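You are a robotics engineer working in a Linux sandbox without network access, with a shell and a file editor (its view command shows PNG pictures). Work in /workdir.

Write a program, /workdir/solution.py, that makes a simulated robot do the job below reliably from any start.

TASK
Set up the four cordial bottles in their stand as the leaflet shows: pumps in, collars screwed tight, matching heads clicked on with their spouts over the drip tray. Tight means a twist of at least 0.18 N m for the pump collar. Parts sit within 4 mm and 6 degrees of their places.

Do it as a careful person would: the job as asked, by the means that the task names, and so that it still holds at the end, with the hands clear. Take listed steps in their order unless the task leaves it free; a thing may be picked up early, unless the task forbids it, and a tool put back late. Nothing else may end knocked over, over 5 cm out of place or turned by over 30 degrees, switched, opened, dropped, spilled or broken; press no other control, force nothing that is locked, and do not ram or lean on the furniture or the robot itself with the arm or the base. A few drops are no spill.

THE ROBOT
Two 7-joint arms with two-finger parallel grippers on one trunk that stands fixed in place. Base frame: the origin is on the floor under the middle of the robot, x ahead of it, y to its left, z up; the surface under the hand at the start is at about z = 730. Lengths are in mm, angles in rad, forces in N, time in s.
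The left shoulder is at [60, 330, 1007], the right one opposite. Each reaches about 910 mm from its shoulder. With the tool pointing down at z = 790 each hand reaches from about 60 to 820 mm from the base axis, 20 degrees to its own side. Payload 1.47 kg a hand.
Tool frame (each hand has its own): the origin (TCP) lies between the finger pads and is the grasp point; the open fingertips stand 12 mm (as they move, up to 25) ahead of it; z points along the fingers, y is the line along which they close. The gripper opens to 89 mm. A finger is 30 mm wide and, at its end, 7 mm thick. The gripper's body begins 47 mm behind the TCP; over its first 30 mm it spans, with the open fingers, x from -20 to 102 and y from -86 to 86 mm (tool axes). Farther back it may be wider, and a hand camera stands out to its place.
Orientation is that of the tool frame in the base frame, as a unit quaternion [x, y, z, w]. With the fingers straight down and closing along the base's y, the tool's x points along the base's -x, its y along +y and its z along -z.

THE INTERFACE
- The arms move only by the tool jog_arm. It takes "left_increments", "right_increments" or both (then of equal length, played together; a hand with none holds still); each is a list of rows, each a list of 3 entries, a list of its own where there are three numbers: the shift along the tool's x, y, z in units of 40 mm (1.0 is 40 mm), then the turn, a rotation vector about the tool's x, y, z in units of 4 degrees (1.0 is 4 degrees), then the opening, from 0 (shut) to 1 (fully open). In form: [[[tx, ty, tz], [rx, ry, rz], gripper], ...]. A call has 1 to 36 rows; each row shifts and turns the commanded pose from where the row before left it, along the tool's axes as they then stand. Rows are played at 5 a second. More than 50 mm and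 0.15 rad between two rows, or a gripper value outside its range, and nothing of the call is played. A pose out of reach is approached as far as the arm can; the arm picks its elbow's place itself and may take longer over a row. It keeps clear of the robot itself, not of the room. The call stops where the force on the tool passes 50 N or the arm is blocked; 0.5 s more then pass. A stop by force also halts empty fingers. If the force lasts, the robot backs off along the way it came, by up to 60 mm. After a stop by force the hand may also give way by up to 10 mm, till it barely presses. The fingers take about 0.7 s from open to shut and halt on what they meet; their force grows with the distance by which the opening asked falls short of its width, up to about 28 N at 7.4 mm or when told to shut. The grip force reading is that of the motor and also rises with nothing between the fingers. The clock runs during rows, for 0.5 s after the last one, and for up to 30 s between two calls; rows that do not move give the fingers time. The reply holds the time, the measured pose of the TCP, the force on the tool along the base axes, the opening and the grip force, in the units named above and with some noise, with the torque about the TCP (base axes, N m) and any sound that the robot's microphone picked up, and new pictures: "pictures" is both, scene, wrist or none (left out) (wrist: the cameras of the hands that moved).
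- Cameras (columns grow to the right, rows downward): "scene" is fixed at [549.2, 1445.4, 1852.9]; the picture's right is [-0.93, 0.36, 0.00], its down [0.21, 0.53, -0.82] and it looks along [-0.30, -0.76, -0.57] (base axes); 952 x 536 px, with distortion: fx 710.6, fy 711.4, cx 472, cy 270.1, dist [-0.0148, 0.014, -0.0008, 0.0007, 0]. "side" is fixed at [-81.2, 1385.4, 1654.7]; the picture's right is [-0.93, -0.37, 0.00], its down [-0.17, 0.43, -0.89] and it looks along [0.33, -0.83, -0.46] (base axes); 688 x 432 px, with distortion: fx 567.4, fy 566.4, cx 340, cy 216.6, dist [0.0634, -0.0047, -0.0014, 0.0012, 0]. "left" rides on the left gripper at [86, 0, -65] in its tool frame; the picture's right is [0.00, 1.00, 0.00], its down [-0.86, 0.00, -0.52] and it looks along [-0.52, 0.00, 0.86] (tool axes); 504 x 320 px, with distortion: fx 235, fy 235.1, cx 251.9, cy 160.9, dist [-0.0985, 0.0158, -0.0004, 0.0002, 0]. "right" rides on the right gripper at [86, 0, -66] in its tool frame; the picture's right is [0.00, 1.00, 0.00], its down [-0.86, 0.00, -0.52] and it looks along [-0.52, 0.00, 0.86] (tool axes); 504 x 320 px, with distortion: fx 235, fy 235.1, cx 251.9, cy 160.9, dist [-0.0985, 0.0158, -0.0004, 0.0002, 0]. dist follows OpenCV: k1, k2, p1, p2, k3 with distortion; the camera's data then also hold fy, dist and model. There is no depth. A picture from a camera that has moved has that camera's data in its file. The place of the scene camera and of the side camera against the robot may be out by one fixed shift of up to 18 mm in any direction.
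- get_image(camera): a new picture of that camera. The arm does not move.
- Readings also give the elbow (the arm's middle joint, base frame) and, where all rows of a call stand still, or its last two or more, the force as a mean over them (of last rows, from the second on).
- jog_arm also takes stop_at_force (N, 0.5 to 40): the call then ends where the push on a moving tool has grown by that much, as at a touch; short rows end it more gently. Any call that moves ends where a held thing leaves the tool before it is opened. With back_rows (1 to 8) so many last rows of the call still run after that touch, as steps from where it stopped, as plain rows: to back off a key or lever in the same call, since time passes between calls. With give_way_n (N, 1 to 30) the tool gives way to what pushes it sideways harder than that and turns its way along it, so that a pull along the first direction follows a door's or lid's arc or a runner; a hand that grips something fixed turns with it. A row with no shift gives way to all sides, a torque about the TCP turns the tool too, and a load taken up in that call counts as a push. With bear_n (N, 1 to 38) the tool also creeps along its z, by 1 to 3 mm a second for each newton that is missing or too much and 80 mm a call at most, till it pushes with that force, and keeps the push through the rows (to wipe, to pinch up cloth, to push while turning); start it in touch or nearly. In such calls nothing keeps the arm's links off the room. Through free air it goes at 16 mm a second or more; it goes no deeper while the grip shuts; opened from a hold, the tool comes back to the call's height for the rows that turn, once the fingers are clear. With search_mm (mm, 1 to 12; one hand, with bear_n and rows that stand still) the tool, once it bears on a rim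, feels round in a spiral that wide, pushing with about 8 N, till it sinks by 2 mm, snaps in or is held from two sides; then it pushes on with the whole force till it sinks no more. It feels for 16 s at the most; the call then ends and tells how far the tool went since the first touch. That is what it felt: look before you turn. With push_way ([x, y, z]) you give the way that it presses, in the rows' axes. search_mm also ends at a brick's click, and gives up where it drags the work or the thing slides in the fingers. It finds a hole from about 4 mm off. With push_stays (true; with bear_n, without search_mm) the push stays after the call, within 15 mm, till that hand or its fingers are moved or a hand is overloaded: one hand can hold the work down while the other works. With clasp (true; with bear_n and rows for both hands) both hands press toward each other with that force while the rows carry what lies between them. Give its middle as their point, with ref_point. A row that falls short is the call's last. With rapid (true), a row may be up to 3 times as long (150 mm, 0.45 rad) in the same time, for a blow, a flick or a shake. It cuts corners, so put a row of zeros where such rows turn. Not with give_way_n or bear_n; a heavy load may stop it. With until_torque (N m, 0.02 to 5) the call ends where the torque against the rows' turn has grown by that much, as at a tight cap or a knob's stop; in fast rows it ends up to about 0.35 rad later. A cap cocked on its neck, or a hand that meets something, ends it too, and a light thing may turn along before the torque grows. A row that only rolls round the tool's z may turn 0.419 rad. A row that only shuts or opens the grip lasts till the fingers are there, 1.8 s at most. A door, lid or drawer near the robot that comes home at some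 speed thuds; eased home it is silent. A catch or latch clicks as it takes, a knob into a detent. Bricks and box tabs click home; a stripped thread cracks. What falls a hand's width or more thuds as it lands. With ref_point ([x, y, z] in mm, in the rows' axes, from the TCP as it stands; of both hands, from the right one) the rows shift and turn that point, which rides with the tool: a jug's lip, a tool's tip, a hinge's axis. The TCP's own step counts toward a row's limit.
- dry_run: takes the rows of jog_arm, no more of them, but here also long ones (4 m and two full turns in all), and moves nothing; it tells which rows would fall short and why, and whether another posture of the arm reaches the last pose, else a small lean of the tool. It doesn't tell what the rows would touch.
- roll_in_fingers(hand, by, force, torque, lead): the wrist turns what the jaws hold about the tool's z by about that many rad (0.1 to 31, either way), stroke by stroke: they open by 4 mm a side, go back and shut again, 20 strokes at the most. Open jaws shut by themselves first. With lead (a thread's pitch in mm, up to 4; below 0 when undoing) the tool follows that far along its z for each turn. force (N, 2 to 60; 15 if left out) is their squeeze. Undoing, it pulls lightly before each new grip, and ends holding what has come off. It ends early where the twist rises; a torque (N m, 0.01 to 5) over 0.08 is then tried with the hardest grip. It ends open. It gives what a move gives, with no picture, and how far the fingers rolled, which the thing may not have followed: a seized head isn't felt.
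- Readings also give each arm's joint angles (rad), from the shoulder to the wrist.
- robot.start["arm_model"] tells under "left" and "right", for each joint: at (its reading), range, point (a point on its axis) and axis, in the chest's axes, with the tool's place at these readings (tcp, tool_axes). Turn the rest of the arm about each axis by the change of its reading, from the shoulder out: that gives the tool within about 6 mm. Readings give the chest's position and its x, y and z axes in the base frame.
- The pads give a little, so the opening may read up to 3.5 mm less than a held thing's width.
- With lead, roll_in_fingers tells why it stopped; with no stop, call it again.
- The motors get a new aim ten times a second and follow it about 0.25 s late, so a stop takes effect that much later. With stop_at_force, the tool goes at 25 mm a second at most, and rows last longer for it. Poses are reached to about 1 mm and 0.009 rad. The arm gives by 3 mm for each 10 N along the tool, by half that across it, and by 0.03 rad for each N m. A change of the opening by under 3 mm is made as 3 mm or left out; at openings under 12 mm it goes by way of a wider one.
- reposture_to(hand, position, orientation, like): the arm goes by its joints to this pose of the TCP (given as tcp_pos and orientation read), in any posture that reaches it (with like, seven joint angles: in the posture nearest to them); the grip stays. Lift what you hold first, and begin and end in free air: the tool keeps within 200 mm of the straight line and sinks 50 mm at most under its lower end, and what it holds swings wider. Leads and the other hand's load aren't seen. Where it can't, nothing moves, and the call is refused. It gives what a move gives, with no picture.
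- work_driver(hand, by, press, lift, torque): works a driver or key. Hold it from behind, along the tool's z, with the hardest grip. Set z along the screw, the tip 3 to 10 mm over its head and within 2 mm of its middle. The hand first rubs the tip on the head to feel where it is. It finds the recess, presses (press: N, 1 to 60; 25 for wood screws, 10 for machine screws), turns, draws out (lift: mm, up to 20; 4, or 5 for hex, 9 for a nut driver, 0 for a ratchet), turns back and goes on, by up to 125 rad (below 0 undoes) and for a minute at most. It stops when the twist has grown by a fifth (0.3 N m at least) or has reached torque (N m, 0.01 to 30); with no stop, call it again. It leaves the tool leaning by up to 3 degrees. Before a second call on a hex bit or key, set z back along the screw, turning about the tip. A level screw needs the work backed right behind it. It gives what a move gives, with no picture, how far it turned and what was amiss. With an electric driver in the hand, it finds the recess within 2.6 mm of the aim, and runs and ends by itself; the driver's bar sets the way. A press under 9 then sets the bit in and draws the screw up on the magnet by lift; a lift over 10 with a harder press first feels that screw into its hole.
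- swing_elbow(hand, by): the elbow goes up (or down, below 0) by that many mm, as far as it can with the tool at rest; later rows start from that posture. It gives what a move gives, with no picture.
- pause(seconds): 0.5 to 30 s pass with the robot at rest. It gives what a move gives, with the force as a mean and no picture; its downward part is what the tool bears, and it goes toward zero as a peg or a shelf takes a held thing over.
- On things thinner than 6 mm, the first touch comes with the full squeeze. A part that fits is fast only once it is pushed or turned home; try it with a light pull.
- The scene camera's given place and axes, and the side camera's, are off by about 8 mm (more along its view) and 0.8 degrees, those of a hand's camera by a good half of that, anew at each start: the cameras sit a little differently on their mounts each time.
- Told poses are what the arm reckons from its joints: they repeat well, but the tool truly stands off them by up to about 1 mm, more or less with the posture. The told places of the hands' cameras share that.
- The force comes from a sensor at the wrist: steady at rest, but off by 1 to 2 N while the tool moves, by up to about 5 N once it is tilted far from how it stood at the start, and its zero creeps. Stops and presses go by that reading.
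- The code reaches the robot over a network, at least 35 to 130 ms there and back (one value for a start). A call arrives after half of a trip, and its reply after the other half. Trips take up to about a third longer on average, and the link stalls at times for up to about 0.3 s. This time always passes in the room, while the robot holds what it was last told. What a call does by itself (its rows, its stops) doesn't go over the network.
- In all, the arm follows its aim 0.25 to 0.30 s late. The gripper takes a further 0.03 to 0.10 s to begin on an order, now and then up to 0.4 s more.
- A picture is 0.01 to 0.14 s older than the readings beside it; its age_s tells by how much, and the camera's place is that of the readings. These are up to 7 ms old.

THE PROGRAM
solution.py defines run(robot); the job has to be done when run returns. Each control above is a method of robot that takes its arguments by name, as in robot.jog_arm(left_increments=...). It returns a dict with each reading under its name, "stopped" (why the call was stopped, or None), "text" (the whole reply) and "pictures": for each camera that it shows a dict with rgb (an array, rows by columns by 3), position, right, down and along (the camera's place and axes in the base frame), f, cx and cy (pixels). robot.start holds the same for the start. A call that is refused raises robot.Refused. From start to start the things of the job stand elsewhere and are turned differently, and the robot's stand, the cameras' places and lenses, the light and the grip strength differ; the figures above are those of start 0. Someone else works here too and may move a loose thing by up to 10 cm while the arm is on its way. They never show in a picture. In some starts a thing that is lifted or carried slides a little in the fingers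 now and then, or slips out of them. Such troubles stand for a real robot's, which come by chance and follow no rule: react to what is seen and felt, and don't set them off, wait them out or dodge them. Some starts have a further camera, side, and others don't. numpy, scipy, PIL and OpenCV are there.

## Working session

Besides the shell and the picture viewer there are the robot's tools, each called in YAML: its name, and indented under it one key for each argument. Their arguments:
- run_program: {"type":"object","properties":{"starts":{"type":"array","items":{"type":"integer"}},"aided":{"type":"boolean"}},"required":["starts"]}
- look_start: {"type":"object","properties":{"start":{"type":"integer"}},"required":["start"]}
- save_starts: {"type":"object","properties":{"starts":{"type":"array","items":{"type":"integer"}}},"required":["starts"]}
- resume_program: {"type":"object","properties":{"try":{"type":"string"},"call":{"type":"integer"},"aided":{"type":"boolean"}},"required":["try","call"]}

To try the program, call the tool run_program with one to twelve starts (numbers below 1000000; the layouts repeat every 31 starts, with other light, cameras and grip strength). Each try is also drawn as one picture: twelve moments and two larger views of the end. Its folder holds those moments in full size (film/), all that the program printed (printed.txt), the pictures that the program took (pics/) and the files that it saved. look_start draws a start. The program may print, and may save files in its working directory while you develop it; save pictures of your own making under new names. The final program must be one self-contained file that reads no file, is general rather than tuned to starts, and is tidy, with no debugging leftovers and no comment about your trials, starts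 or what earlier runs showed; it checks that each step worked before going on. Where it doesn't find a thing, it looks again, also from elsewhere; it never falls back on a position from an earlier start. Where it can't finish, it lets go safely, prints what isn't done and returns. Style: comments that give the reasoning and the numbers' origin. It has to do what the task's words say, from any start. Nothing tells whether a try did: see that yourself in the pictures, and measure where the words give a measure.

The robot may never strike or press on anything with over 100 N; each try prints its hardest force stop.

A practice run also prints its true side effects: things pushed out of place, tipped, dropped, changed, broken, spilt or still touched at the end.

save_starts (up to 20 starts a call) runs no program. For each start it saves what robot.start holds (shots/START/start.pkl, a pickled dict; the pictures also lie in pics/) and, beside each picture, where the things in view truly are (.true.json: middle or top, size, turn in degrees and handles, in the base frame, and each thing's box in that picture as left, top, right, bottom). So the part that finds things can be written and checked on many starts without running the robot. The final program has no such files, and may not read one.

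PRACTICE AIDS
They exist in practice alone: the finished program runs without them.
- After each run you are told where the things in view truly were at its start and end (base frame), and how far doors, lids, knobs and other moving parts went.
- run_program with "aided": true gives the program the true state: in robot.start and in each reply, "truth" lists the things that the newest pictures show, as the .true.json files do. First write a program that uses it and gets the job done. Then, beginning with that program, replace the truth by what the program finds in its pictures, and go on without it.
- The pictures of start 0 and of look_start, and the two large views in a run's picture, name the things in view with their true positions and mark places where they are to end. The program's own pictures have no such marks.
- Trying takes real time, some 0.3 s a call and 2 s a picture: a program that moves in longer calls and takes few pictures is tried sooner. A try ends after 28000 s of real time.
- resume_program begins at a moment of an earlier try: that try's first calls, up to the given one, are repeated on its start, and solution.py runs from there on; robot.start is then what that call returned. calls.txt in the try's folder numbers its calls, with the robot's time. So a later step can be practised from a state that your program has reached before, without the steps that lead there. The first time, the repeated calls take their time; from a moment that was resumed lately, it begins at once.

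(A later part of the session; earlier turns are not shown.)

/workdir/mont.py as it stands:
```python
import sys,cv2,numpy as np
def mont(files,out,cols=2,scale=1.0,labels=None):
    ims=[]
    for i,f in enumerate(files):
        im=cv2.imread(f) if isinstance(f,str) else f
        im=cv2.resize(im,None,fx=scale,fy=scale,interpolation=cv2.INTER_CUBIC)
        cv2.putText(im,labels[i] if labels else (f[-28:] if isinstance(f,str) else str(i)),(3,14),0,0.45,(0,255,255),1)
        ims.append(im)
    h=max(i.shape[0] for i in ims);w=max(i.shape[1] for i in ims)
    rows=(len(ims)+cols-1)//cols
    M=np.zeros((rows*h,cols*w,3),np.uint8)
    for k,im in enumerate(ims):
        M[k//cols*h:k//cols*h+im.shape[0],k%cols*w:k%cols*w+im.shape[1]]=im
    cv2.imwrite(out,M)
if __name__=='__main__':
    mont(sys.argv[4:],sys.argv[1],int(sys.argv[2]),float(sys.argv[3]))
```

```bash
cd /workdir && cat src/p2_vision.py
```

```text
class Thing:
    def __init__(self, name, shape, colour=None, pose=None):
        self.name, self.shape, self.colour, self.pose = name, shape, colour, pose
        self.base = None        # the thing that it sits in or on, if any

    def at(self, pose):
        return Thing(self.name, self.shape, self.colour, pose)

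    def nearness(self, eye, points, grow):
        local = apply(inv(self.pose), np.vstack([eye, points]))
        return self.shape.nearness(local[0], local[1:], grow)

    @property
    def middle(self):
        return apply(self.pose, (self.shape.low + self.shape.high)[None] / 2)[0]

    @property
    def radius(self):
        return norm(self.shape.high - self.shape.low) / 2


# ---------------------------------------------------------------- pictures

FOCAL, CANVAS = 235.0, np.array([568, 352])     # pinhole that holds a hand camera's picture
PINHOLE = np.array([[FOCAL, 0, CANVAS[0] / 2], [0, FOCAL, CANVAS[1] / 2], [0, 0, 1]])


def sample(image, pixels):
    if not pixels.size:
        return np.zeros(pixels.shape[:2] + image.shape[2:])
    return cv2.remap(image, pixels.astype(np.float32), None, cv2.INTER_LINEAR)


def ramp(value, zero, one):
    return np.clip((value - zero) / (one - zero), 0, 1)


class View:
    """A hand camera's picture, rid of lens distortion, with the camera's pose."""

    def __init__(self, picture, pose, blockers, gain=1.0):
        lens = np.array([[picture["f"], 0, picture["cx"]],
                         [0, picture.get("fy", picture["f"]), picture["cy"]], [0, 0, 1]])
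        source = cv2.initUndistortRectifyMap(lens, np.array(picture.get("dist", np.zeros(5))),
                                             None, PINHOLE, CANVAS, cv2.CV_32FC2)[0]
        rgb = np.float32(picture["rgb"]) / 255
        self.rgb = cv2.remap(rgb, source, None, cv2.INTER_CUBIC, borderMode=cv2.BORDER_REPLICATE)
        self.pose, self.gain = pose, gain
        self.masks = {}
        # The palm can show in the lowest rows.
        self.clear = sample(np.ones(rgb.shape[:2], np.uint8)[:-20], source)
        for thing in blockers:
            self.clear &= 1 - self.silhouette(thing)
        self.clear = cv2.erode(self.clear, np.ones((5, 5), np.uint8))

    @property
    def eye(self):
        return self.pose[:3, 3]

    def project(self, points):
        local = (points - self.eye) @ self.pose[:3, :3]
        return FOCAL * local[..., :2] / np.maximum(local[..., 2:], 1) + CANVAS / 2

    def ahead(self, points):
        """Those of the points that lie well in front of the camera."""
        return points[(points - self.eye) @ self.pose[:3, 2] > 0.2 * norm(points - self.eye)]

    def silhouette(self, thing):
        image = np.zeros(CANVAS[::-1], np.uint8)
        for solid in thing.shape.solids:
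            points = self.ahead(apply(thing.pose, solid.points))
            if len(points):
                hull = cv2.convexHull(np.int32(16 * self.project(points)))
                cv2.fillConvexPoly(image, hull, 1, shift=4)
        return image

    def depth(self, things):
        """The distance from the camera to the nearest of the things, for each pixel."""
        image = np.full(CANVAS[::-1], 1e4, np.float32)
        for thing in things:
            rows, columns = np.nonzero(self.silhouette(thing))
            rays = np.c_[np.c_[columns, rows] - CANVAS / 2, np.full(len(rows), FOCAL)]
            near = thing.nearness(self.eye, apply(self.pose, rays / norm(rays)[:, None]), 1.0)
            image[rows, columns] = np.minimum(image[rows, columns], 1 / (near + 1e-4))
        return image

    def mask(self, colour):
        """How much each pixel looks like that colour, from 0 to 1."""
        if colour not in self.masks:
            self.masks[colour] = np.float32(colour_mask(self.rgb * self.gain, colour))
        return self.masks[colour]


def colour_mask(rgb, colour):
    """The limits lie between the colours as measured with the table's wood at WOOD:
    hue 3 red, 26 the stand, 35 the table, 47 yellow, 139 green, 181 teal."""
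    rgb = np.float32(np.clip(cv2.GaussianBlur(rgb, None, 0.5), 0.01, None))
    hue, saturation, value = cv2.split(cv2.cvtColor(rgb, cv2.COLOR_RGB2HSV))

    def band(centre, half, fade):
        return ramp(abs(wrap(hue - centre)), half + fade, half) * ramp(value * saturation, 0.04, 0.09)

    # Grey things differ from their background only by degree, so these masks are slopes.
    if colour == "black":
        return ramp(np.log(value), -0.3, -2.0) * ramp(value * saturation, 0.2, 0.07)
    if colour == "white":
        return ramp(np.log(rgb.min(2)), -1.3, -0.1) * ramp(saturation, 0.5, 0.2)
    if colour == "edge":
        step = cv2.morphologyEx(rgb, cv2.MORPH_GRADIENT, np.ones((3, 3), np.uint8))
        return ramp(norm(step), 0.05, 0.15) * cv2.dilate(ramp(saturation, 0.25, 0.15), None)
    if colour == "yellow":      # near the wood in hue, but far purer
        pure = ramp((rgb[..., 1] - rgb[..., 2]) / value, 0.42, 0.54) * band(50, 12, 5)
        return np.maximum(pure, band(56, 11, 4) * ramp(saturation, 0.25, 0.4))
    centre, half, fade, pale = {"red": (0, 10, 6, 0.25), "brown": (24, 5, 3, 0.25),
                                "green": (132, 24, 8, 0.15), "teal": (181, 14, 8, 0.15)}[colour]
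    return band(centre, half, fade) * ramp(saturation, pale, pale + 0.2)


WOOD = np.array([0.68, 0.55, 0.36])


def white_balance(views):
    """Gains that bring the table's wood, the brighter and redder half of what the
    views show at table height, to WOOD."""
    grid = np.stack(np.meshgrid(np.arange(380, 720, 8), np.arange(-550, 600, 8), TABLE), -1)[:, :, 0]
    rgb = np.vstack([sample(v.rgb, v.project(grid))[sample(v.clear, v.project(grid)) > 0]
                     for v in views])
    rgb = rgb[rgb[:, 1] > np.percentile(rgb[:, 1], 30)]
    redness = rgb[:, 0] / (rgb[:, 2] + 0.01)
    return WOOD / np.median(rgb[redness > np.median(redness)], axis=0)


def outline(thing, view, others=()):
    """Points 2 px apart on a thing's visible edges, with their normals in the
    picture, and whether they are on its border against the background."""
    points, normals = [np.zeros((0, 3))], [np.zeros((0, 2))]
    loops = [(solid.points, True) for solid in thing.shape.solids]
    for corners, solid in loops + [(line, False) for line in thing.shape.lines]:
        corners = view.ahead(apply(thing.pose, corners))
        if len(corners) < 4:
            continue
        pixels = view.project(corners)
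        order = cv2.convexHull(np.float32(pixels), returnPoints=False)[:, 0] if solid \
            else np.arange(len(corners))
        order = np.r_[order, order[0]]
        sides = np.diff(pixels[order], axis=0)
        length = np.r_[0, np.cumsum(norm(sides) + 1e-6)]
        along = np.arange(0, length[-1], 2.0)
        points.append(np.stack([np.interp(along, length, c) for c in corners[order].T], 1))
        normals.append(sides[np.searchsorted(length, along, "right") - 1, ::-1] * (1, -1))
    points, normals = np.vstack(points), np.vstack(normals)
    normals /= norm(normals)[:, None] + 1e-9

    seen = sample(view.clear, view.project(points)[None])[0] > 0
    seen &= thing.nearness(view.eye, points, -0.15) < 1
    for other in others:
        if in_front(other, thing, view):
            seen &= other.nearness(view.eye, points, 1.0) < 1
    points, normals = points[seen], normals[seen]
    beside = points + normals @ view.pose[:3, :2].T * 1.5 / FOCAL * norm(points - view.eye)[:, None]
    return points, normals, thing.nearness(view.eye, beside, 0) == 0


def in_front(other, thing, view):
    ray, offset = thing.middle - view.eye, other.middle - view.eye
    part = np.clip(offset @ ray / (ray @ ray), 0, 1)
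    return norm(offset - part * ray) < other.radius + part * thing.radius


# ---------------------------------------------------------------- fitting

class Edges:
    """Edge strength in a picture along the normals through a thing's outline."""

    def __init__(self, thing, view, others, reach, by_colour=False):
        self.view = view
        points, normals, border = outline(thing, view, others)
        by_colour = by_colour and thing.colour not in ("edge", "white")
        keep = border if by_colour else np.ones(len(points), bool)
        self.local = apply(inv(thing.pose), points[keep])
        self.normals, self.start = normals[keep], view.project(points[keep])
        self.offsets = np.arange(-reach - 1, reach + 1.1, 0.5)
        if not keep.any():
            return
        taps = np.arange(-reach - 1.5, reach + 1.6, 0.5)
        pixels = self.start[:, None] + taps[:, None] * self.normals[:, None]
        tangents = self.normals[:, None, ::-1] * (0.7, -0.7)
        image = view.mask(thing.colour) if by_colour else view.rgb
        values = sum(sample(image, pixels + k * tangents) for k in (-1, 0, 1)) / 3
        fall = values[:, :-2] - values[:, 2:]
        self.strength = 0.2 * np.maximum(fall, 0) if by_colour else norm(fall)
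        before, here, after = self.strength[:, :-2], self.strength[:, 1:-1], self.strength[:, 2:]
        peak = (here > before) & (here >= after)
        self.peaks = self.offsets[1:-1] + peak * 0.25 * (after - before) \
            / np.maximum(2 * here - before - after, 1e-6)
        # Grain makes steps of up to 0.02 a pixel; from 0.06 on, an edge is plain.
        self.trust = peak * here ** 2 / (here ** 2 + 0.04 ** 2)
        self.appeal = peak * here ** 0.7

    def moved(self, pose):
        return ((self.view.project(apply(pose, self.local)) - self.start) * self.normals).sum(-1)

    def match(self, pose, spread):
        """For each point, the way to the likeliest edge, and a weight for it."""
        miss = self.peaks - self.moved(pose)[:, None]
        best = (self.appeal * np.exp(-0.5 * (miss / (1.5 * spread)) ** 2)).argmax(1)
        chosen = np.arange(len(best)), best
        return miss[chosen], self.trust[chosen] / (1 + (miss[chosen] / spread) ** 2)


def fit(sights, frame, sigma, others=(), reach=8):
    """Move a model onto the edges in pictures. `sights` pairs views with the thing
    at its expected pose, which it may leave by about `sigma` along and about the
    axes of `frame`. The search narrows from `reach` pixels: first to the border of
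    the thing's colour, which is hard to mistake, then to the sharp edges."""
    expected = sights[0][1].pose
    nudges = np.array([0.05] * 3 + [5e-4] * 3)
    step, prior = np.zeros(6), 1 / np.square(sigma)

    def pose(s):
        return frame @ from_step(s) @ inv(frame) @ expected

    for pixels in (r for r in (30, 20, 13, 8, 4, 2, 1.2) if r <= reach):
        edges = [Edges(thing.at(pose(step)), view, others, pixels, pixels > 2) for view, thing in sights]
        edges = [e for e in edges if len(e.local)]
        for spread in pixels * np.array([0.8, 0.6, 0.45, 0.35]) if edges else ():
            poses = np.array([pose(step + d) for d in np.vstack([np.zeros(6), np.diag(nudges)])])
            moved = np.hstack([e.moved(poses) for e in edges])
            slope = (moved[1:] - moved[0]) / nudges[:, None]
            miss, weight = np.hstack([e.match(poses[0], spread) for e in edges])
            step += np.linalg.solve(slope * weight @ slope.T + np.diag(prior),
                                    slope * weight @ miss - prior * step)
    return pose(step)


def agreement(thing, views, others=()):
    """From 0 to 1, how much of the outline lies on edges and on its colour's border.
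    A match on one side only, as along a mat's edge, is discounted, and twenty points
    count as missed, so that a mere glimpse proves little."""
    product = 1.0
    for by_colour, spread in ((False, 0.8), (True, 1.3)):
        matched, count = 0.0, 20
        for edges in (Edges(thing, view, others, 2, by_colour) for view in views):
            if len(edges.local):
                weight = edges.match(thing.pose, spread)[1]
                matched += max(weight.sum() - norm((weight - weight.mean()) @ edges.normals), 0)
                count += len(weight)
        product *= matched / count
    return np.sqrt(product)


def settle(thing, views, others, reach=8):
    """Fit a thing that lies about. Small parts may be tipped on a mat's edge, which
    makes 11 degrees or more; a fit within 6 degrees of a plain rest is levelled."""
    loose = len(RESTS[thing.shape]) > 1
    if loose:
        thing = thing.at(fit([(v, thing) for v in views], shift(*thing.middle),
                             (15, 15, 3, 0.1, 0.1, 0.3), others, reach))
    upward = max((rest[2, :3] for rest, _ in RESTS[thing.shape]), key=lambda up: up @ thing.pose[2, :3])
    level = Rotation.align_vectors([UP], [thing.pose[:3, :3] @ upward])[0].as_rotvec()
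    if norm(level) < np.radians(6):
        frame = shift(*thing.middle)
        thing = thing.at(frame @ from_step(np.r_[0, 0, 0, level]) @ inv(frame) @ thing.pose)
        thing.pose = fit([(v, thing) for v in views], frame, (15, 15, 1.5, 1e-4, 1e-4, 0.3),
                         others, 2 if loose else reach)
    return thing


# ---------------------------------------------------------------- searching

CELL = 4.0
GRID = np.stack(np.meshgrid(np.arange(180, 1140, CELL), np.arange(-760, 800, CELL), indexing="ij"), -1)


@functools.lru_cache(None)
def probes(shape, number):
    """Points in a resting shape and points beside it, as seen from above."""
    rest = RESTS[shape][number][0]
    if shape is RACK:           # grey on grey: known by the edges of its bar alone
        edge = np.array([(x, y, 130) for x in range(-130, 131, 10) for y in (-15, 15)]
                        + [(x, y, 130) for x in (-130, 130) for y in range(-12, 13, 3)])
        return apply(rest, edge), apply(rest, np.vstack([edge * (1.07, 1.6, 1), edge * (0.93, 0.4, 1)]))
    if shape is LEAFLET:        # only its margin is plain white
        margin = np.array([(x, 0, -150) for x in range(-200, 201, 16)]
                          + [(x, 0, z) for x in (-207, 207) for z in range(-140, 0, 14)])
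        return [apply(rest @ LEAFLET_LEAN @ shift(z=156), margin * scale) for scale in (1, 1.08)]
    # The stand's tray is not brown, and a pump's thin tube hardly shows.
    solids = {STAND: shape.solids[:1], PUMP: shape.solids[2 - number:]}.get(shape, shape.solids)
    thing, random = Thing("", Shape(solids), pose=rest), np.random.default_rng(0)
    inner = apply(rest, np.vstack([random.dirichlet(np.full(len(s.points), 2 / len(s.points)),
                                                    48 // len(solids)) @ s.points for s in solids]))
    angle = 2.4 * np.arange(len(inner))

    def walked_out(grow):
        points = inner.copy()
        for _ in range(450):
            within = thing.nearness(1e5 * UP, points, grow) > 0
            points[within, :2] += np.c_[np.cos(angle), np.sin(angle)][within]
        return points

    return np.vstack([inner, walked_out(-1.9)]), walked_out(6)


def search(thing, views, others, wanted=1):
    """Find things of this look anywhere on the table; gives (agreement, pose), best first.
    The pictures vote on a grid for the colour. Each way of resting is swept over the
    votes at all turns, and the best few places are then fitted and judged."""
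    depths = [np.where(view.clear, view.depth(others), 0) for view in views]

    @functools.lru_cache(None)
    def votes(z):
        points = np.float32(np.insert(GRID, 2, z, -1))
        total, count = 0, 0.5   # half a vote against, so that barely seen places lose
        for view, depth in zip(views, depths):
            pixels = view.project(points)
            seen = sample(depth, pixels) > norm(points - view.eye) - 6
            total, count = total + seen * sample(view.mask(thing.colour), pixels), count + seen
        return (np.pad(np.float32(total / count), 75),
                np.pad(np.float32((total + 0.25) / count) ** 2, 75, constant_values=1))

    def mean_vote(points, layer):
        return sum(votes(int(z * CELL))[layer][75 + i:75 + i + len(GRID), 75 + j:75 + j + GRID.shape[1]]
                   for i, j, z in np.int32(np.round(points / CELL))) / len(points)

    found = []
    for number, (rest, span) in enumerate(RESTS[thing.shape]):
        inner, outer = probes(thing.shape, number)
        middle = inner[:, :2].mean(0)
        peaks = []
        for yaw in np.arange(0, span, np.degrees(2 * CELL / norm(inner[:, :2] - middle).max())):
            spin = turn("z", yaw) @ shift(*-middle)
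            score = mean_vote(apply(spin, inner), 0) - np.sqrt(mean_vote(apply(spin, outer), 1))
            for _ in range(wanted + 2):
                i, j = np.unravel_index(score.argmax(), score.shape)
                peaks.append((score[i, j], shift(*GRID[i, j]) @ spin))
                cv2.circle(score, (j, i), 6, -9, -1)
        tried = []
        for vote, place in sorted(peaks, key=lambda peak: -peak[0]):
            points = apply(place, inner)
            if len(tried) < wanted + 3 and all(norm(points - p).mean() > 25 for p in tried):
                tried.append(points)
                guess = settle(thing.at(place @ rest), views, others, 13 if thing.radius > 100 else 8)
                found.append((agreement(guess, views, others), guess.pose))
    return sorted(found, key=lambda entry: -entry[0])


def calibrate(views, widths, mount):
    """The camera's true pose on the hand, from how it sees the fingers. It is off the
    told one by some 4 mm and 0.3 degrees along and about each axis."""
    fingers = [Thing("fingers", Shape(finger_solids(w)), "black", np.eye(4)) for w in widths]
    return inv(fit(list(zip(views, fingers)), mount, [4] * 3 + [0.005] * 3, reach=30)) @ mount
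```

```bash
cd /workdir && cat src/p3_arm.py
```

```text
# ---------------------------------------------------------------- the arms

OPEN = 89.0


class Mishap(Exception):
    """A step did not go as expected. After a new look round it can be tried again."""


class Arm:
    def __init__(self, robot, readings, side):
        self.robot, self.readings, self.side = robot, readings, side
        model = robot.start["arm_model"][side]
        chest = shift(*readings["chest position"])
        chest[:3, :3] = np.transpose(readings["chest axes"])
        self.zero, self.limits = np.array(model["at"]), np.array(model["range"])
        self.pivots = apply(chest, np.array(model["point"]))
        self.axes = model["axis"] / norm(model["axis"])[:, None] @ chest[:3, :3].T
        self.tool = chest @ shift(*model["tcp"])
        self.tool[:3, :3] @= Rotation.from_matrix(np.transpose(model["tool_axes"])).as_matrix()
        self.aim, self.opening = self.pose, OPEN        # what the arm was last told
        self.load = self.hold = None                    # the held thing, its pose in the hand
        self.mount = self.gain = None                   # the camera's pose and white balance

    @property
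    def pose(self):
        pose = shift(*self.read("tcp_pos"))
        pose[:3, :3] = Rotation.from_quat(self.read("orientation")).as_matrix()
        return pose

    def read(self, name):
        return np.array(self.readings[f"{self.side}_{name}"])

    def call(self, control, **arguments):
        try:
            reply = getattr(self.robot, control)(**arguments)
        except self.robot.Refused as refusal:
            raise Mishap(f"the {self.side} arm refused a move: {refusal}") from refusal
        self.readings.update(reply)
        if reply["stopped"] or "out of reach" in reply["text"]:
            self.aim = self.pose
        if self.load:
            self.load.pose = self.pose @ self.hold
        return reply

    def jog(self, *poses, **options):
        """Straight lines through the poses."""
        rows = []
        for pose in poses:
            move = to_step(inv(self.aim) @ pose)
            count = int(max(norm(move[:3]) / 20, norm(move[3:]) / 0.1)) + 1
            for done in range(count):
                along = Rotation.from_rotvec(-move[3:] * done / count).apply(move[:3])
                rows.append([(along / count / 40).tolist(), (np.degrees(move[3:]) / count / 4).tolist(),
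                             float(self.opening / OPEN)])
            self.aim = pose
        return self.call("jog_arm", **{f"{self.side}_increments": rows}, **options)

    def grip(self, opening):
        self.opening = opening
        self.jog(self.aim, self.aim)

    def swing(self, pose, joints):
        self.aim = pose
        reply = self.call("reposture_to", hand=self.side, position=pose[:3, 3].tolist(),
                          orientation=Rotation.from_matrix(pose[:3, :3]).as_quat().tolist(),
                          like=joints.tolist())
        if reply["stopped"]:
            raise Mishap(f"the {self.side} arm was stopped on its way: {reply['stopped']}")

    def snapshot(self):
        """A picture, and the hand as it stood then."""
        return self.jog(self.aim, pictures="wrist")["pictures"][self.side], self.hand()

    def hand(self):
        return Thing("hand", hand_shape(round(float(self.read("gripper_width")))), pose=self.pose)

    def forward(self, joints):
        """For rows of joint angles the tool's pose, and each joint's point and axis."""
        pose, pivots, axes = np.tile(np.eye(4), (len(joints), 1, 1)), [], []
        for angle, pivot, axis in zip((joints - self.zero).T[..., None, None], self.pivots, self.axes):
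            pivots.append(apply(pose, pivot[None])[:, 0])
            axes.append(pose[:, :3, :3] @ axis)
            twist = np.zeros((4, 4))
            twist[:3] = np.c_[np.cross(np.eye(3), axis), np.cross(pivot, axis)]
            pose = pose @ (np.eye(4) + np.sin(angle) * twist + (1 - np.cos(angle)) * (twist @ twist))
        return pose @ self.tool, np.stack(pivots, 1), np.stack(axes, 1)

    def solve(self, poses):
        """Joint angles for the poses, and which are in reach. The third joint stays at
        zero: that keeps the elbow high above the table and away from the trunk."""
        poses = np.array(poses)
        joints = np.tile([0, 0.1, 0, 1.5, 0, 1.2, 0.0], (len(poses), 1))
        wanted = poses[:, :3, 3] - 200 * poses[:, :3, 2] - self.pivots[0]
        now = self.forward(joints[:1])[0][0, :3, 3] - self.pivots[0]
        joints[:, 0] = (np.arctan2(wanted[:, 1], wanted[:, 0]) - np.arctan2(now[1], now[0])) * self.axes[0, 2]
        free = [0, 1, 3, 4, 5]
        for _ in range(16):
            tool, pivots, axes = self.forward(joints)
            slope = np.dstack([np.cross(axes, tool[:, None, :3, 3] - pivots) / 300,
                               np.cross(axes, tool[:, None, :3, 2])])[:, free]
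            miss = np.hstack([(poses - tool)[:, :3, 3] / 300, (poses - tool)[:, :3, 2]])
            step = np.linalg.solve(slope @ np.swapaxes(slope, 1, 2) + 1e-3 * np.eye(5), slope @ miss[..., None])
            joints[:, free] += np.clip(step[..., 0], -0.3, 0.3)
        joints[:, 6] = np.arctan2((np.cross(tool[:, :3, 0], poses[:, :3, 0]) * axes[:, 6]).sum(1),
                                  (tool[:, :3, 0] * poses[:, :3, 0]).sum(1))
        stretch = norm(pivots[:, 5] - pivots[:, 0])
        slack = norm(pivots[:, 3] - pivots[:, 0]) + norm(pivots[:, 5] - pivots[:, 3]) - stretch
        within = (joints > self.limits[:, 0] + 0.12) & (joints < self.limits[:, 1] - 0.12)
        # Neither stretched out straight, nor folded against the robot itself.
        return joints, (norm(miss) < 1e-3) & within.all(1) & (slack > 6) & (stretch > 230) \
            & (pivots[:, 5, 0] > 190)


# ---------------------------------------------------------------- the scene

COLOURS = ("teal", "green", "red", "yellow")    # the leaflet's order: mint, lime, cherry, lemon
SEEN = 0.28         # things agree with their pictures by 0.35 to 0.7, look-alikes by under 0.25


def tool_at(x, y, z, yaw, lean=0.0):
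    """A tool pose; with a lean above zero the fingers point away from the camera's side."""
    return shift(x, y, z) @ turn("z", yaw) @ turn("y", -lean) @ DOWN


# Poses above everything on the table that show all of it in reach, from three sides.
LOOKOUTS = {"left": [(400, 120, 1080, 0, -10), (500, 230, 1070, 270), (480, 200, 1080, 90),
                     (400, 420, 1090, 345, -10)],
            "right": [(480, -130, 1060, 270), (480, -180, 1060, 90), (480, -450, 1050, 90),
                      (540, -330, 1050, 30, -10), (400, -420, 1070, 15, -12)]}


class Scene:
    """What is known of the table, and moving and looking about in it."""

    def __init__(self, robot):
        readings = dict(robot.start)
        self.arms = [Arm(robot, readings, side) for side in ("left", "right")]
        self.stand, self.rack = Thing("stand", STAND, "brown"), Thing("pump rack", RACK, "edge")
        self.bottles = {c: Thing(f"{c} bottle", BOTTLE, c) for c in COLOURS}
        self.pumps = [Thing("pump", PUMP, "white") for _ in COLOURS]
        self.collars = [Thing("collar", COLLAR, "black") for _ in COLOURS]
        self.heads = {c: Thing(f"{c} head", HEAD, c) for c in COLOURS}
        self.things = [self.stand, self.rack, Thing("leaflet", LEAFLET, "white"),
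                       *self.bottles.values(), *self.pumps, *self.heads.values(), *self.collars]

    def other_arm(self, arm):
        return self.arms[arm is self.arms[0]]

    def known(self, *but):
        return [thing for thing in self.things if thing.pose is not None and thing not in but]

    def move(self, thing, pose):
        """Note a thing's new pose; what sits on it goes along."""
        for rider in self.known():
            if rider.base is thing:
                self.move(rider, pose @ inv(thing.pose) @ rider.pose)
        thing.pose = pose

    # ---- keeping clear

    def obstacles(self, arm):
        return self.known(arm.load) + [self.other_arm(arm).hand()]

    @staticmethod
    def gaps(points, obstacles, far=40.0):
        """For each row of points, its least distance to the obstacles, up to `far`."""
        flat = points.reshape(-1, 3)
        least, low, high = np.full(len(flat), far), flat.min(0) - far, flat.max(0) + far
        for thing in obstacles:
            corners = apply(thing.pose, thing.shape.points)
            if (corners.min(0) < high).all() and (corners.max(0) > low).all():
                local = apply(inv(thing.pose), flat)
                near = ((local > thing.shape.low - far) & (local < thing.shape.high + far)).all(1)
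                least[near] = np.minimum(least[near], thing.shape.gap(local[near]))
        return least.reshape(points.shape[:-1]).min(-1)

    def clearance(self, arm, joints, width, obstacles):
        """The room round the hand and the forearm (55 thick from its middle) in these
        postures. The mats' height is known well, so the fingertips may come closer to it."""
        tool, pivots, _ = arm.forward(joints)
        hand = apply(tool, hand_shape(round(width)).skin)
        forearm = np.hstack([np.linspace(pivots[:, 3], pivots[:, 5], 8, axis=1), pivots[:, 5:],
                             apply(tool, np.array([(0, 0, -200), (0, 0, -245)]))])
        return np.min([self.gaps(hand, obstacles), 4 * (hand[..., 2].min(1) - MAT),
                       self.gaps(forearm, obstacles, 95.0) - 55, forearm[..., 2].min(1) - MAT - 55], 0)

    def route(self, arm, target):
        """Postures to swing through. Swings keep 15 mm clear, except near the two ends,
        and going sideways low down costs extra, since things there may have been moved."""
        ends = [arm.pose, target]
        poses = [target]
        for end in ends:
            inward = (arm.pivots[0] - end[:3, 3]) * (1, 1, 0)
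            poses += [raised(raised(end, back, inward / norm(inward)), rise) for back in (0, 60, 130)
                      for rise in np.unique(np.clip(1100 - end[2, 3], 0, (60, 130, 220)))]
        joints, reached = arm.solve(poses)
        if not reached[0]:
            raise Mishap(f"a pose is out of the {arm.side} arm's reach")
        nodes = np.vstack([arm.read("joint angles"), joints[reached]])
        width, obstacles = float(arm.read("gripper_width")), self.obstacles(arm)
        load = apply(arm.hold, arm.load.shape.skin) if arm.load else np.zeros((1, 3))
        marks = np.vstack([hand_shape(round(width)).points[::40], load[::20]])

        def room(path):
            carried = apply(arm.forward(path)[0], load)
            return np.min([self.clearance(arm, path, width, obstacles), self.gaps(carried, obstacles),
                           carried[..., 2].min(1) - MAT], 0)

        def trail(a, b, count):
            return apply(arm.forward(np.linspace(nodes[a], nodes[b], count))[0], marks)

        def cost(a, b):
            points = trail(a, b, 9)
            sideways = norm(np.diff(points[..., :2], axis=0)).mean(1)
            low = ramp(points[..., 2].min(1), 930, 860)
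            return 40 + 30 * abs(nodes[a] - nodes[b]).max() + norm(np.diff(points, axis=0)).mean(1).sum() \
                + 1.5 * sideways @ (low[1:] + low[:-1])

        def free(a, b):
            length = norm(np.diff(trail(a, b, 9), axis=0)).max(1).sum()
            gone = np.linspace(0, length, int(length / 12) + 3)
            needed = np.minimum(15, np.minimum(spare[a] + 0.1 * gone, spare[b] + 0.1 * gone[::-1]))
            return (room(np.linspace(nodes[a], nodes[b], len(gone))) > needed).all()

        spare = np.r_[np.minimum(room(nodes[:2]) - 3, 6), np.full(len(nodes), 15)]
        queue, closed = [(0.0, [0])], set()
        while queue:
            spent, path = heapq.heappop(queue)
            if path[-1] in closed or len(path) > 1 and not free(*path[-2:]):
                continue
            if path[-1] == 1:
                return nodes[path[1:]]
            closed.add(path[-1])
            for node in set(range(len(nodes))) - closed:
                heapq.heappush(queue, (spent + cost(path[-1], node), path + [node]))
        raise Mishap(f"the {arm.side} arm has no free way")

    def travel(self, arm, target):
        path = self.route(arm, target)
        for pose, joints in zip([*arm.forward(path)[0][:-1], target], path):
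            arm.swing(pose, joints)

    def park(self, arm):
        """Wait at the last lookout, on the arm's own side."""
        home = tool_at(*LOOKOUTS[arm.side][-1])
        if norm(arm.pose[:3, 3] - home[:3, 3]) > 10:
            self.travel(arm, home)

    # ---- looking

    def view(self, arm, shot=None):
        picture, hand = shot or arm.snapshot()
        return View(picture, hand.pose @ arm.mount, [hand], arm.gain)

    def tour(self, arm):
        """Views from the arm's lookouts. The first tour also calibrates the camera,
        for which the fingers are shown at several openings."""
        shots, widths = [], []
        for lookout, opening in zip(LOOKOUTS[arm.side], itertools.cycle((20, 50, OPEN, OPEN, OPEN))):
            self.travel(arm, tool_at(*lookout))
            if not arm.load:
                arm.grip(opening)
            shots.append(arm.snapshot())
            widths.append(float(arm.read("gripper_width")))
        if arm.mount is None:
            picture, hand = shots[0]
            camera = shift(*picture["position"])
            camera[:3, :3] = Rotation.from_matrix(
                np.transpose([picture[axis] for axis in ("right", "down", "along")])).as_matrix()
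            arm.mount = inv(hand.pose) @ camera
            arm.gain = white_balance([self.view(arm, shot) for shot in shots])
            arm.mount = calibrate([View(shot[0], arm.mount, [], arm.gain) for shot in shots], widths, arm.mount)
        return [self.view(arm, shot) for shot in shots]

    def survey(self):
        """Look over the whole table, check each thing's place and search for the missing."""
        self.park(self.arms[1])
        views = [view for arm in self.arms for view in self.tour(arm)]
        self.take_stock(views)
        return views

    def take_stock(self, views):
        held = [arm.load for arm in self.arms]
        for thing in self.known(*held):
            if thing.base in (None, self.rack):
                guess = settle(thing, views, self.known(thing))
                if agreement(guess, views, self.known(thing)) > SEEN:
                    self.move(thing, guess.pose)
                elif thing is not self.stand:
                    thing.pose = thing.base = None
        for thing in self.things:
            if thing.pose is None or thing in (self.stand, self.rack):
                self.find(thing, views)

    def find(self, thing, views):
        others = self.known(thing)
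        twins = [other for other in others if other.shape is thing.shape]

        def best(found):
            return max([(0, None)] + [
                (score, pose) for score, pose in found
                if all(norm(thing.at(pose).middle - twin.middle) > 22 for twin in twins)], key=lambda f: f[0])

        score = 0
        if thing.shape is PUMP and self.rack.pose is not None:
            slots = [settle(thing.at(self.rack.pose @ shift(x, 0, 8)), views, others, 2) for x in SLOT_X]
            score, pose = best((agreement(slot, views, others), slot.pose) for slot in slots)
            thing.base = self.rack if score > SEEN else None
        if score <= SEEN:
            score, pose = best(search(thing, views, others, 4 if thing.shape is COLLAR else 1))
            score -= 0.12 * (thing.shape is PUMP)       # a mat's edge can pass for a lying pump
        if score > SEEN and thing is self.stand and thing.pose is not None:
            self.move(thing, pose)
        elif score > SEEN:
            thing.pose = pose
```

```bash
cd /workdir && cat dv.py && cat lay.py && cat t1.py
```

```text
# offline helpers
import os;os.environ["OMP_NUM_THREADS"]=os.environ["OPENBLAS_NUM_THREADS"]="1"
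import pickle,glob,time,sys,os
for _f in sorted(glob.glob('/workdir/src/p[12]*.py')): exec(open(_f).read())
from mont import mont
def cam_pose(P):
    T=shift(*P['position']);u,_,v=np.linalg.svd(np.stack([P['right'],P['down'],P['along']],1));T[:3,:3]=u@v;return T
def tool_pose(P):
    T=shift(*P['tcp']);T[:3,:3]=P['R'];return T
NOM=np.eye(4);_a=np.radians(31.2);NOM[:3,:3]=np.array([[0,1,0],[-np.cos(_a),0,-np.sin(_a)],[-np.sin(_a),0,np.cos(_a)]]).T;NOM[:3,3]=86.2,0,-66.6
def load(f,mount=None,block=True):
    P=pickle.load(open(f,'rb'));T=tool_pose(P)
    v=View(P,T@(NOM if mount is None else mount),[Thing('hand',hand_shape(round(P['w'])),None,T)] if block else [])
    v.P=P;v.tool=T;v.name=f.split('/')[-1][:-4];return v
def draw(v,things,k=3,crop=None,others=(),gamma=0.8,size=None):
    c0=np.zeros(2);sz=CANVAS
    if crop is not None:
        px=v.project(apply(crop.pose,crop.shape.points));lo,hi=px.min(0),px.max(0);s=max(hi-lo)*1.15+16
        c0=(lo+hi)/2-s/2;sz=np.array([s,s]);k=size/s
    M=np.array([[k,0,-k*c0[0]],[0,k,-k*c0[1]]])
    im=cv2.warpAffine(np.clip(v.rgb[:,:,::-1],0,1)**gamma,M,tuple(int(round(x*k)) for x in sz),flags=cv2.INTER_CUBIC)
    im=np.uint8(np.clip(im,0,1)*255)
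    for t in things:
        p,n,o=outline(t,v,[x for x in list(things)+list(others) if x is not t])
        for q,oo in zip((v.project(p)-c0)*k,o): cv2.circle(im,tuple(np.int32(np.clip(q,-1e4,1e4)*16).tolist()),10,(255,0,255) if oo else (255,255,0),-1,cv2.LINE_AA,4)
    return im
COLS=['teal','green','red','yellow']
def true_things(T):
    out=[];n={}
    for t in T:
        i=n.get(t['name'],0);n[t['name']]=i+1
        sh,col={'bottle stand':(STAND,'brown'),'cordial bottle':(BOTTLE,COLS[i]),'pump':(PUMP,'white'),'pump collar':(COLLAR,'black'),'pump head':(HEAD,COLS[i])}.get(t['name'],(None,None))
        if sh is None: continue
        x=Thing(t['name']+str(i),sh,col,shift(*t['centre'])@turn('z',t['yaw'])@shift(0,22.5*(sh is HEAD),-t['size'][2]/2));x.tilt=t['tilt']
        if not x.tilt: x.pose[2,3]=t['foot_top_z'][0]
        out.append(x)
    ps=np.array([x.pose[:3,3] for x in out if x.shape is PUMP])
    if len(ps)==4:
        d=ps[3]-ps[0];x=Thing('rack',RACK,'edge',shift(*ps.mean(0)[:2],MAT)@turn('z',np.degrees(np.arctan2(d[1],d[0]))));x.tilt=0;out.append(x)
    return out
SURV={int(d.split('start')[1]):d for d in glob.glob('/workdir/runs/009_*')+glob.glob('/workdir/runs/010_*')}
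def survey(s,mounts=None):
    d=SURV[s];S=pickle.load(open(d+'/start.pkl','rb'));out=[]
    if mounts is None and os.path.exists('/workdir/mounts.pkl'): mounts=pickle.load(open('/workdir/mounts.pkl','rb'))
    for c in 'LR':
        vs=[load(f,mounts[s,c] if mounts else None) for f in sorted(glob.glob(d+f'/{c}?.pkl'))];g=white_balance(vs)
        for v in vs: v.gain=g
        out+=vs
    return out,true_things(S['truth'])
def maskpic(v):
    im=np.zeros(v.rgb.shape,np.float32)+0.25
    for c,col in (('paper',(.6,.4,.4)),('brown',(.1,.3,.6)),('black',(1,0,1)),('white',(1,1,1)),('red',(0,0,1)),('green',(0,1,0)),('teal',(1,1,0)),('yellow',(0,1,1))):
        m=v.mask(c)[...,None];im=im*(1-m)+m*np.array(col)
    return np.uint8(255*im*v.clear[...,None])
import json,glob,numpy as np,cv2
from mont import mont
def truth(s):
    T={}
    best=[]
    for f in glob.glob(f'shots/{s}/pics/*.true.json'):
        t=json.load(open(f))['things']
        if len(t)>len(best): best=t
    return best
if __name__=='__main__':
    ims=[]
    k=0.3
    for s in range(31):
        im=np.full((int(660*k),int(1250*k),3),40,np.uint8)
        P=lambda x,y:(int((640-y)*k),int((880-x)*k))
        for sy in (330,-330): cv2.circle(im,P(60,sy),int(700*k),(90,90,90),1)
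        cols=[(160,160,0),(0,200,0),(0,0,255),(0,220,220)];n={}
        for t in truth(s):
            c=t['centre'];a=np.radians(t['yaw']);R=np.array([[np.cos(a),-np.sin(a)],[np.sin(a),np.cos(a)]])
            i=n.get(t['name'],0);n[t['name']]=i+1
            col=cols[i] if t['name'] in('cordial bottle','pump head') else (255,255,255) if t['name']=='pump' else (200,100,200) if 'collar' in t['name'] else (50,120,200)
            pts=[P(*(R@(np.array(q)*np.array(t['size'][:2])/2)+c[:2])) for q in((1,1),(1,-1),(-1,-1),(-1,1))]
            cv2.polylines(im,[np.array(pts)],True,col,1)
            if 'stand' in t['name']:
                for j in range(4): cv2.circle(im,P(*(R@[-105+70*j,28]+c[:2])),6,cols[j],-1)
        ims.append(im)
    mont(ims,'v/lay.png',5,1)
from dv import *
for s in map(int,sys.argv[1:]):
    vs,T=survey(s);known=[];row=''
    for name,sh,col,n in [('S',STAND,'brown',1),('R',RACK,'edge',1),('L',LEAFLET,'white',1)]+[('b',BOTTLE,c,1) for c in COLS]+[('p',PUMP,'white',0)]+[('h',HEAD,c,1) for c in COLS]+[('c',COLLAR,'black',4)]:
        t0=time.time();t=Thing(name,sh,col)
        if sh is PUMP:
            for x in SLOT_X:
                p=settle(t.at(known[1].pose@shift(x,0,8)),vs,known,2);row+=' p%d'%(100*agreement(p,vs,known));known.append(p)
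        F=search(t,vs,known,n);tr=[x for x in T if x.shape is sh and x.colour==col]
        k=0
        for a,P,b,r in F:
            if all(norm(t.at(P).middle-x.middle)>25 for x in known if x.shape is sh):
                e=min([norm(t.at(P).middle-x.middle) for x in tr],default=-1)
                if k<n: known.append(t.at(P));k+=1;row+=' %s%d'%(name,100*a)+('!e%d'%e if e>6 else '')+('/t%d'%tilt_of(P) if tilt_of(P)>3 else '')
                else: row+='(%d)'%(100*a);break
    print(s,row,flush=True);pickle.dump([(k.name,k.colour,k.pose) for k in known],open(f'v/known{s}.pkl','wb'))
```

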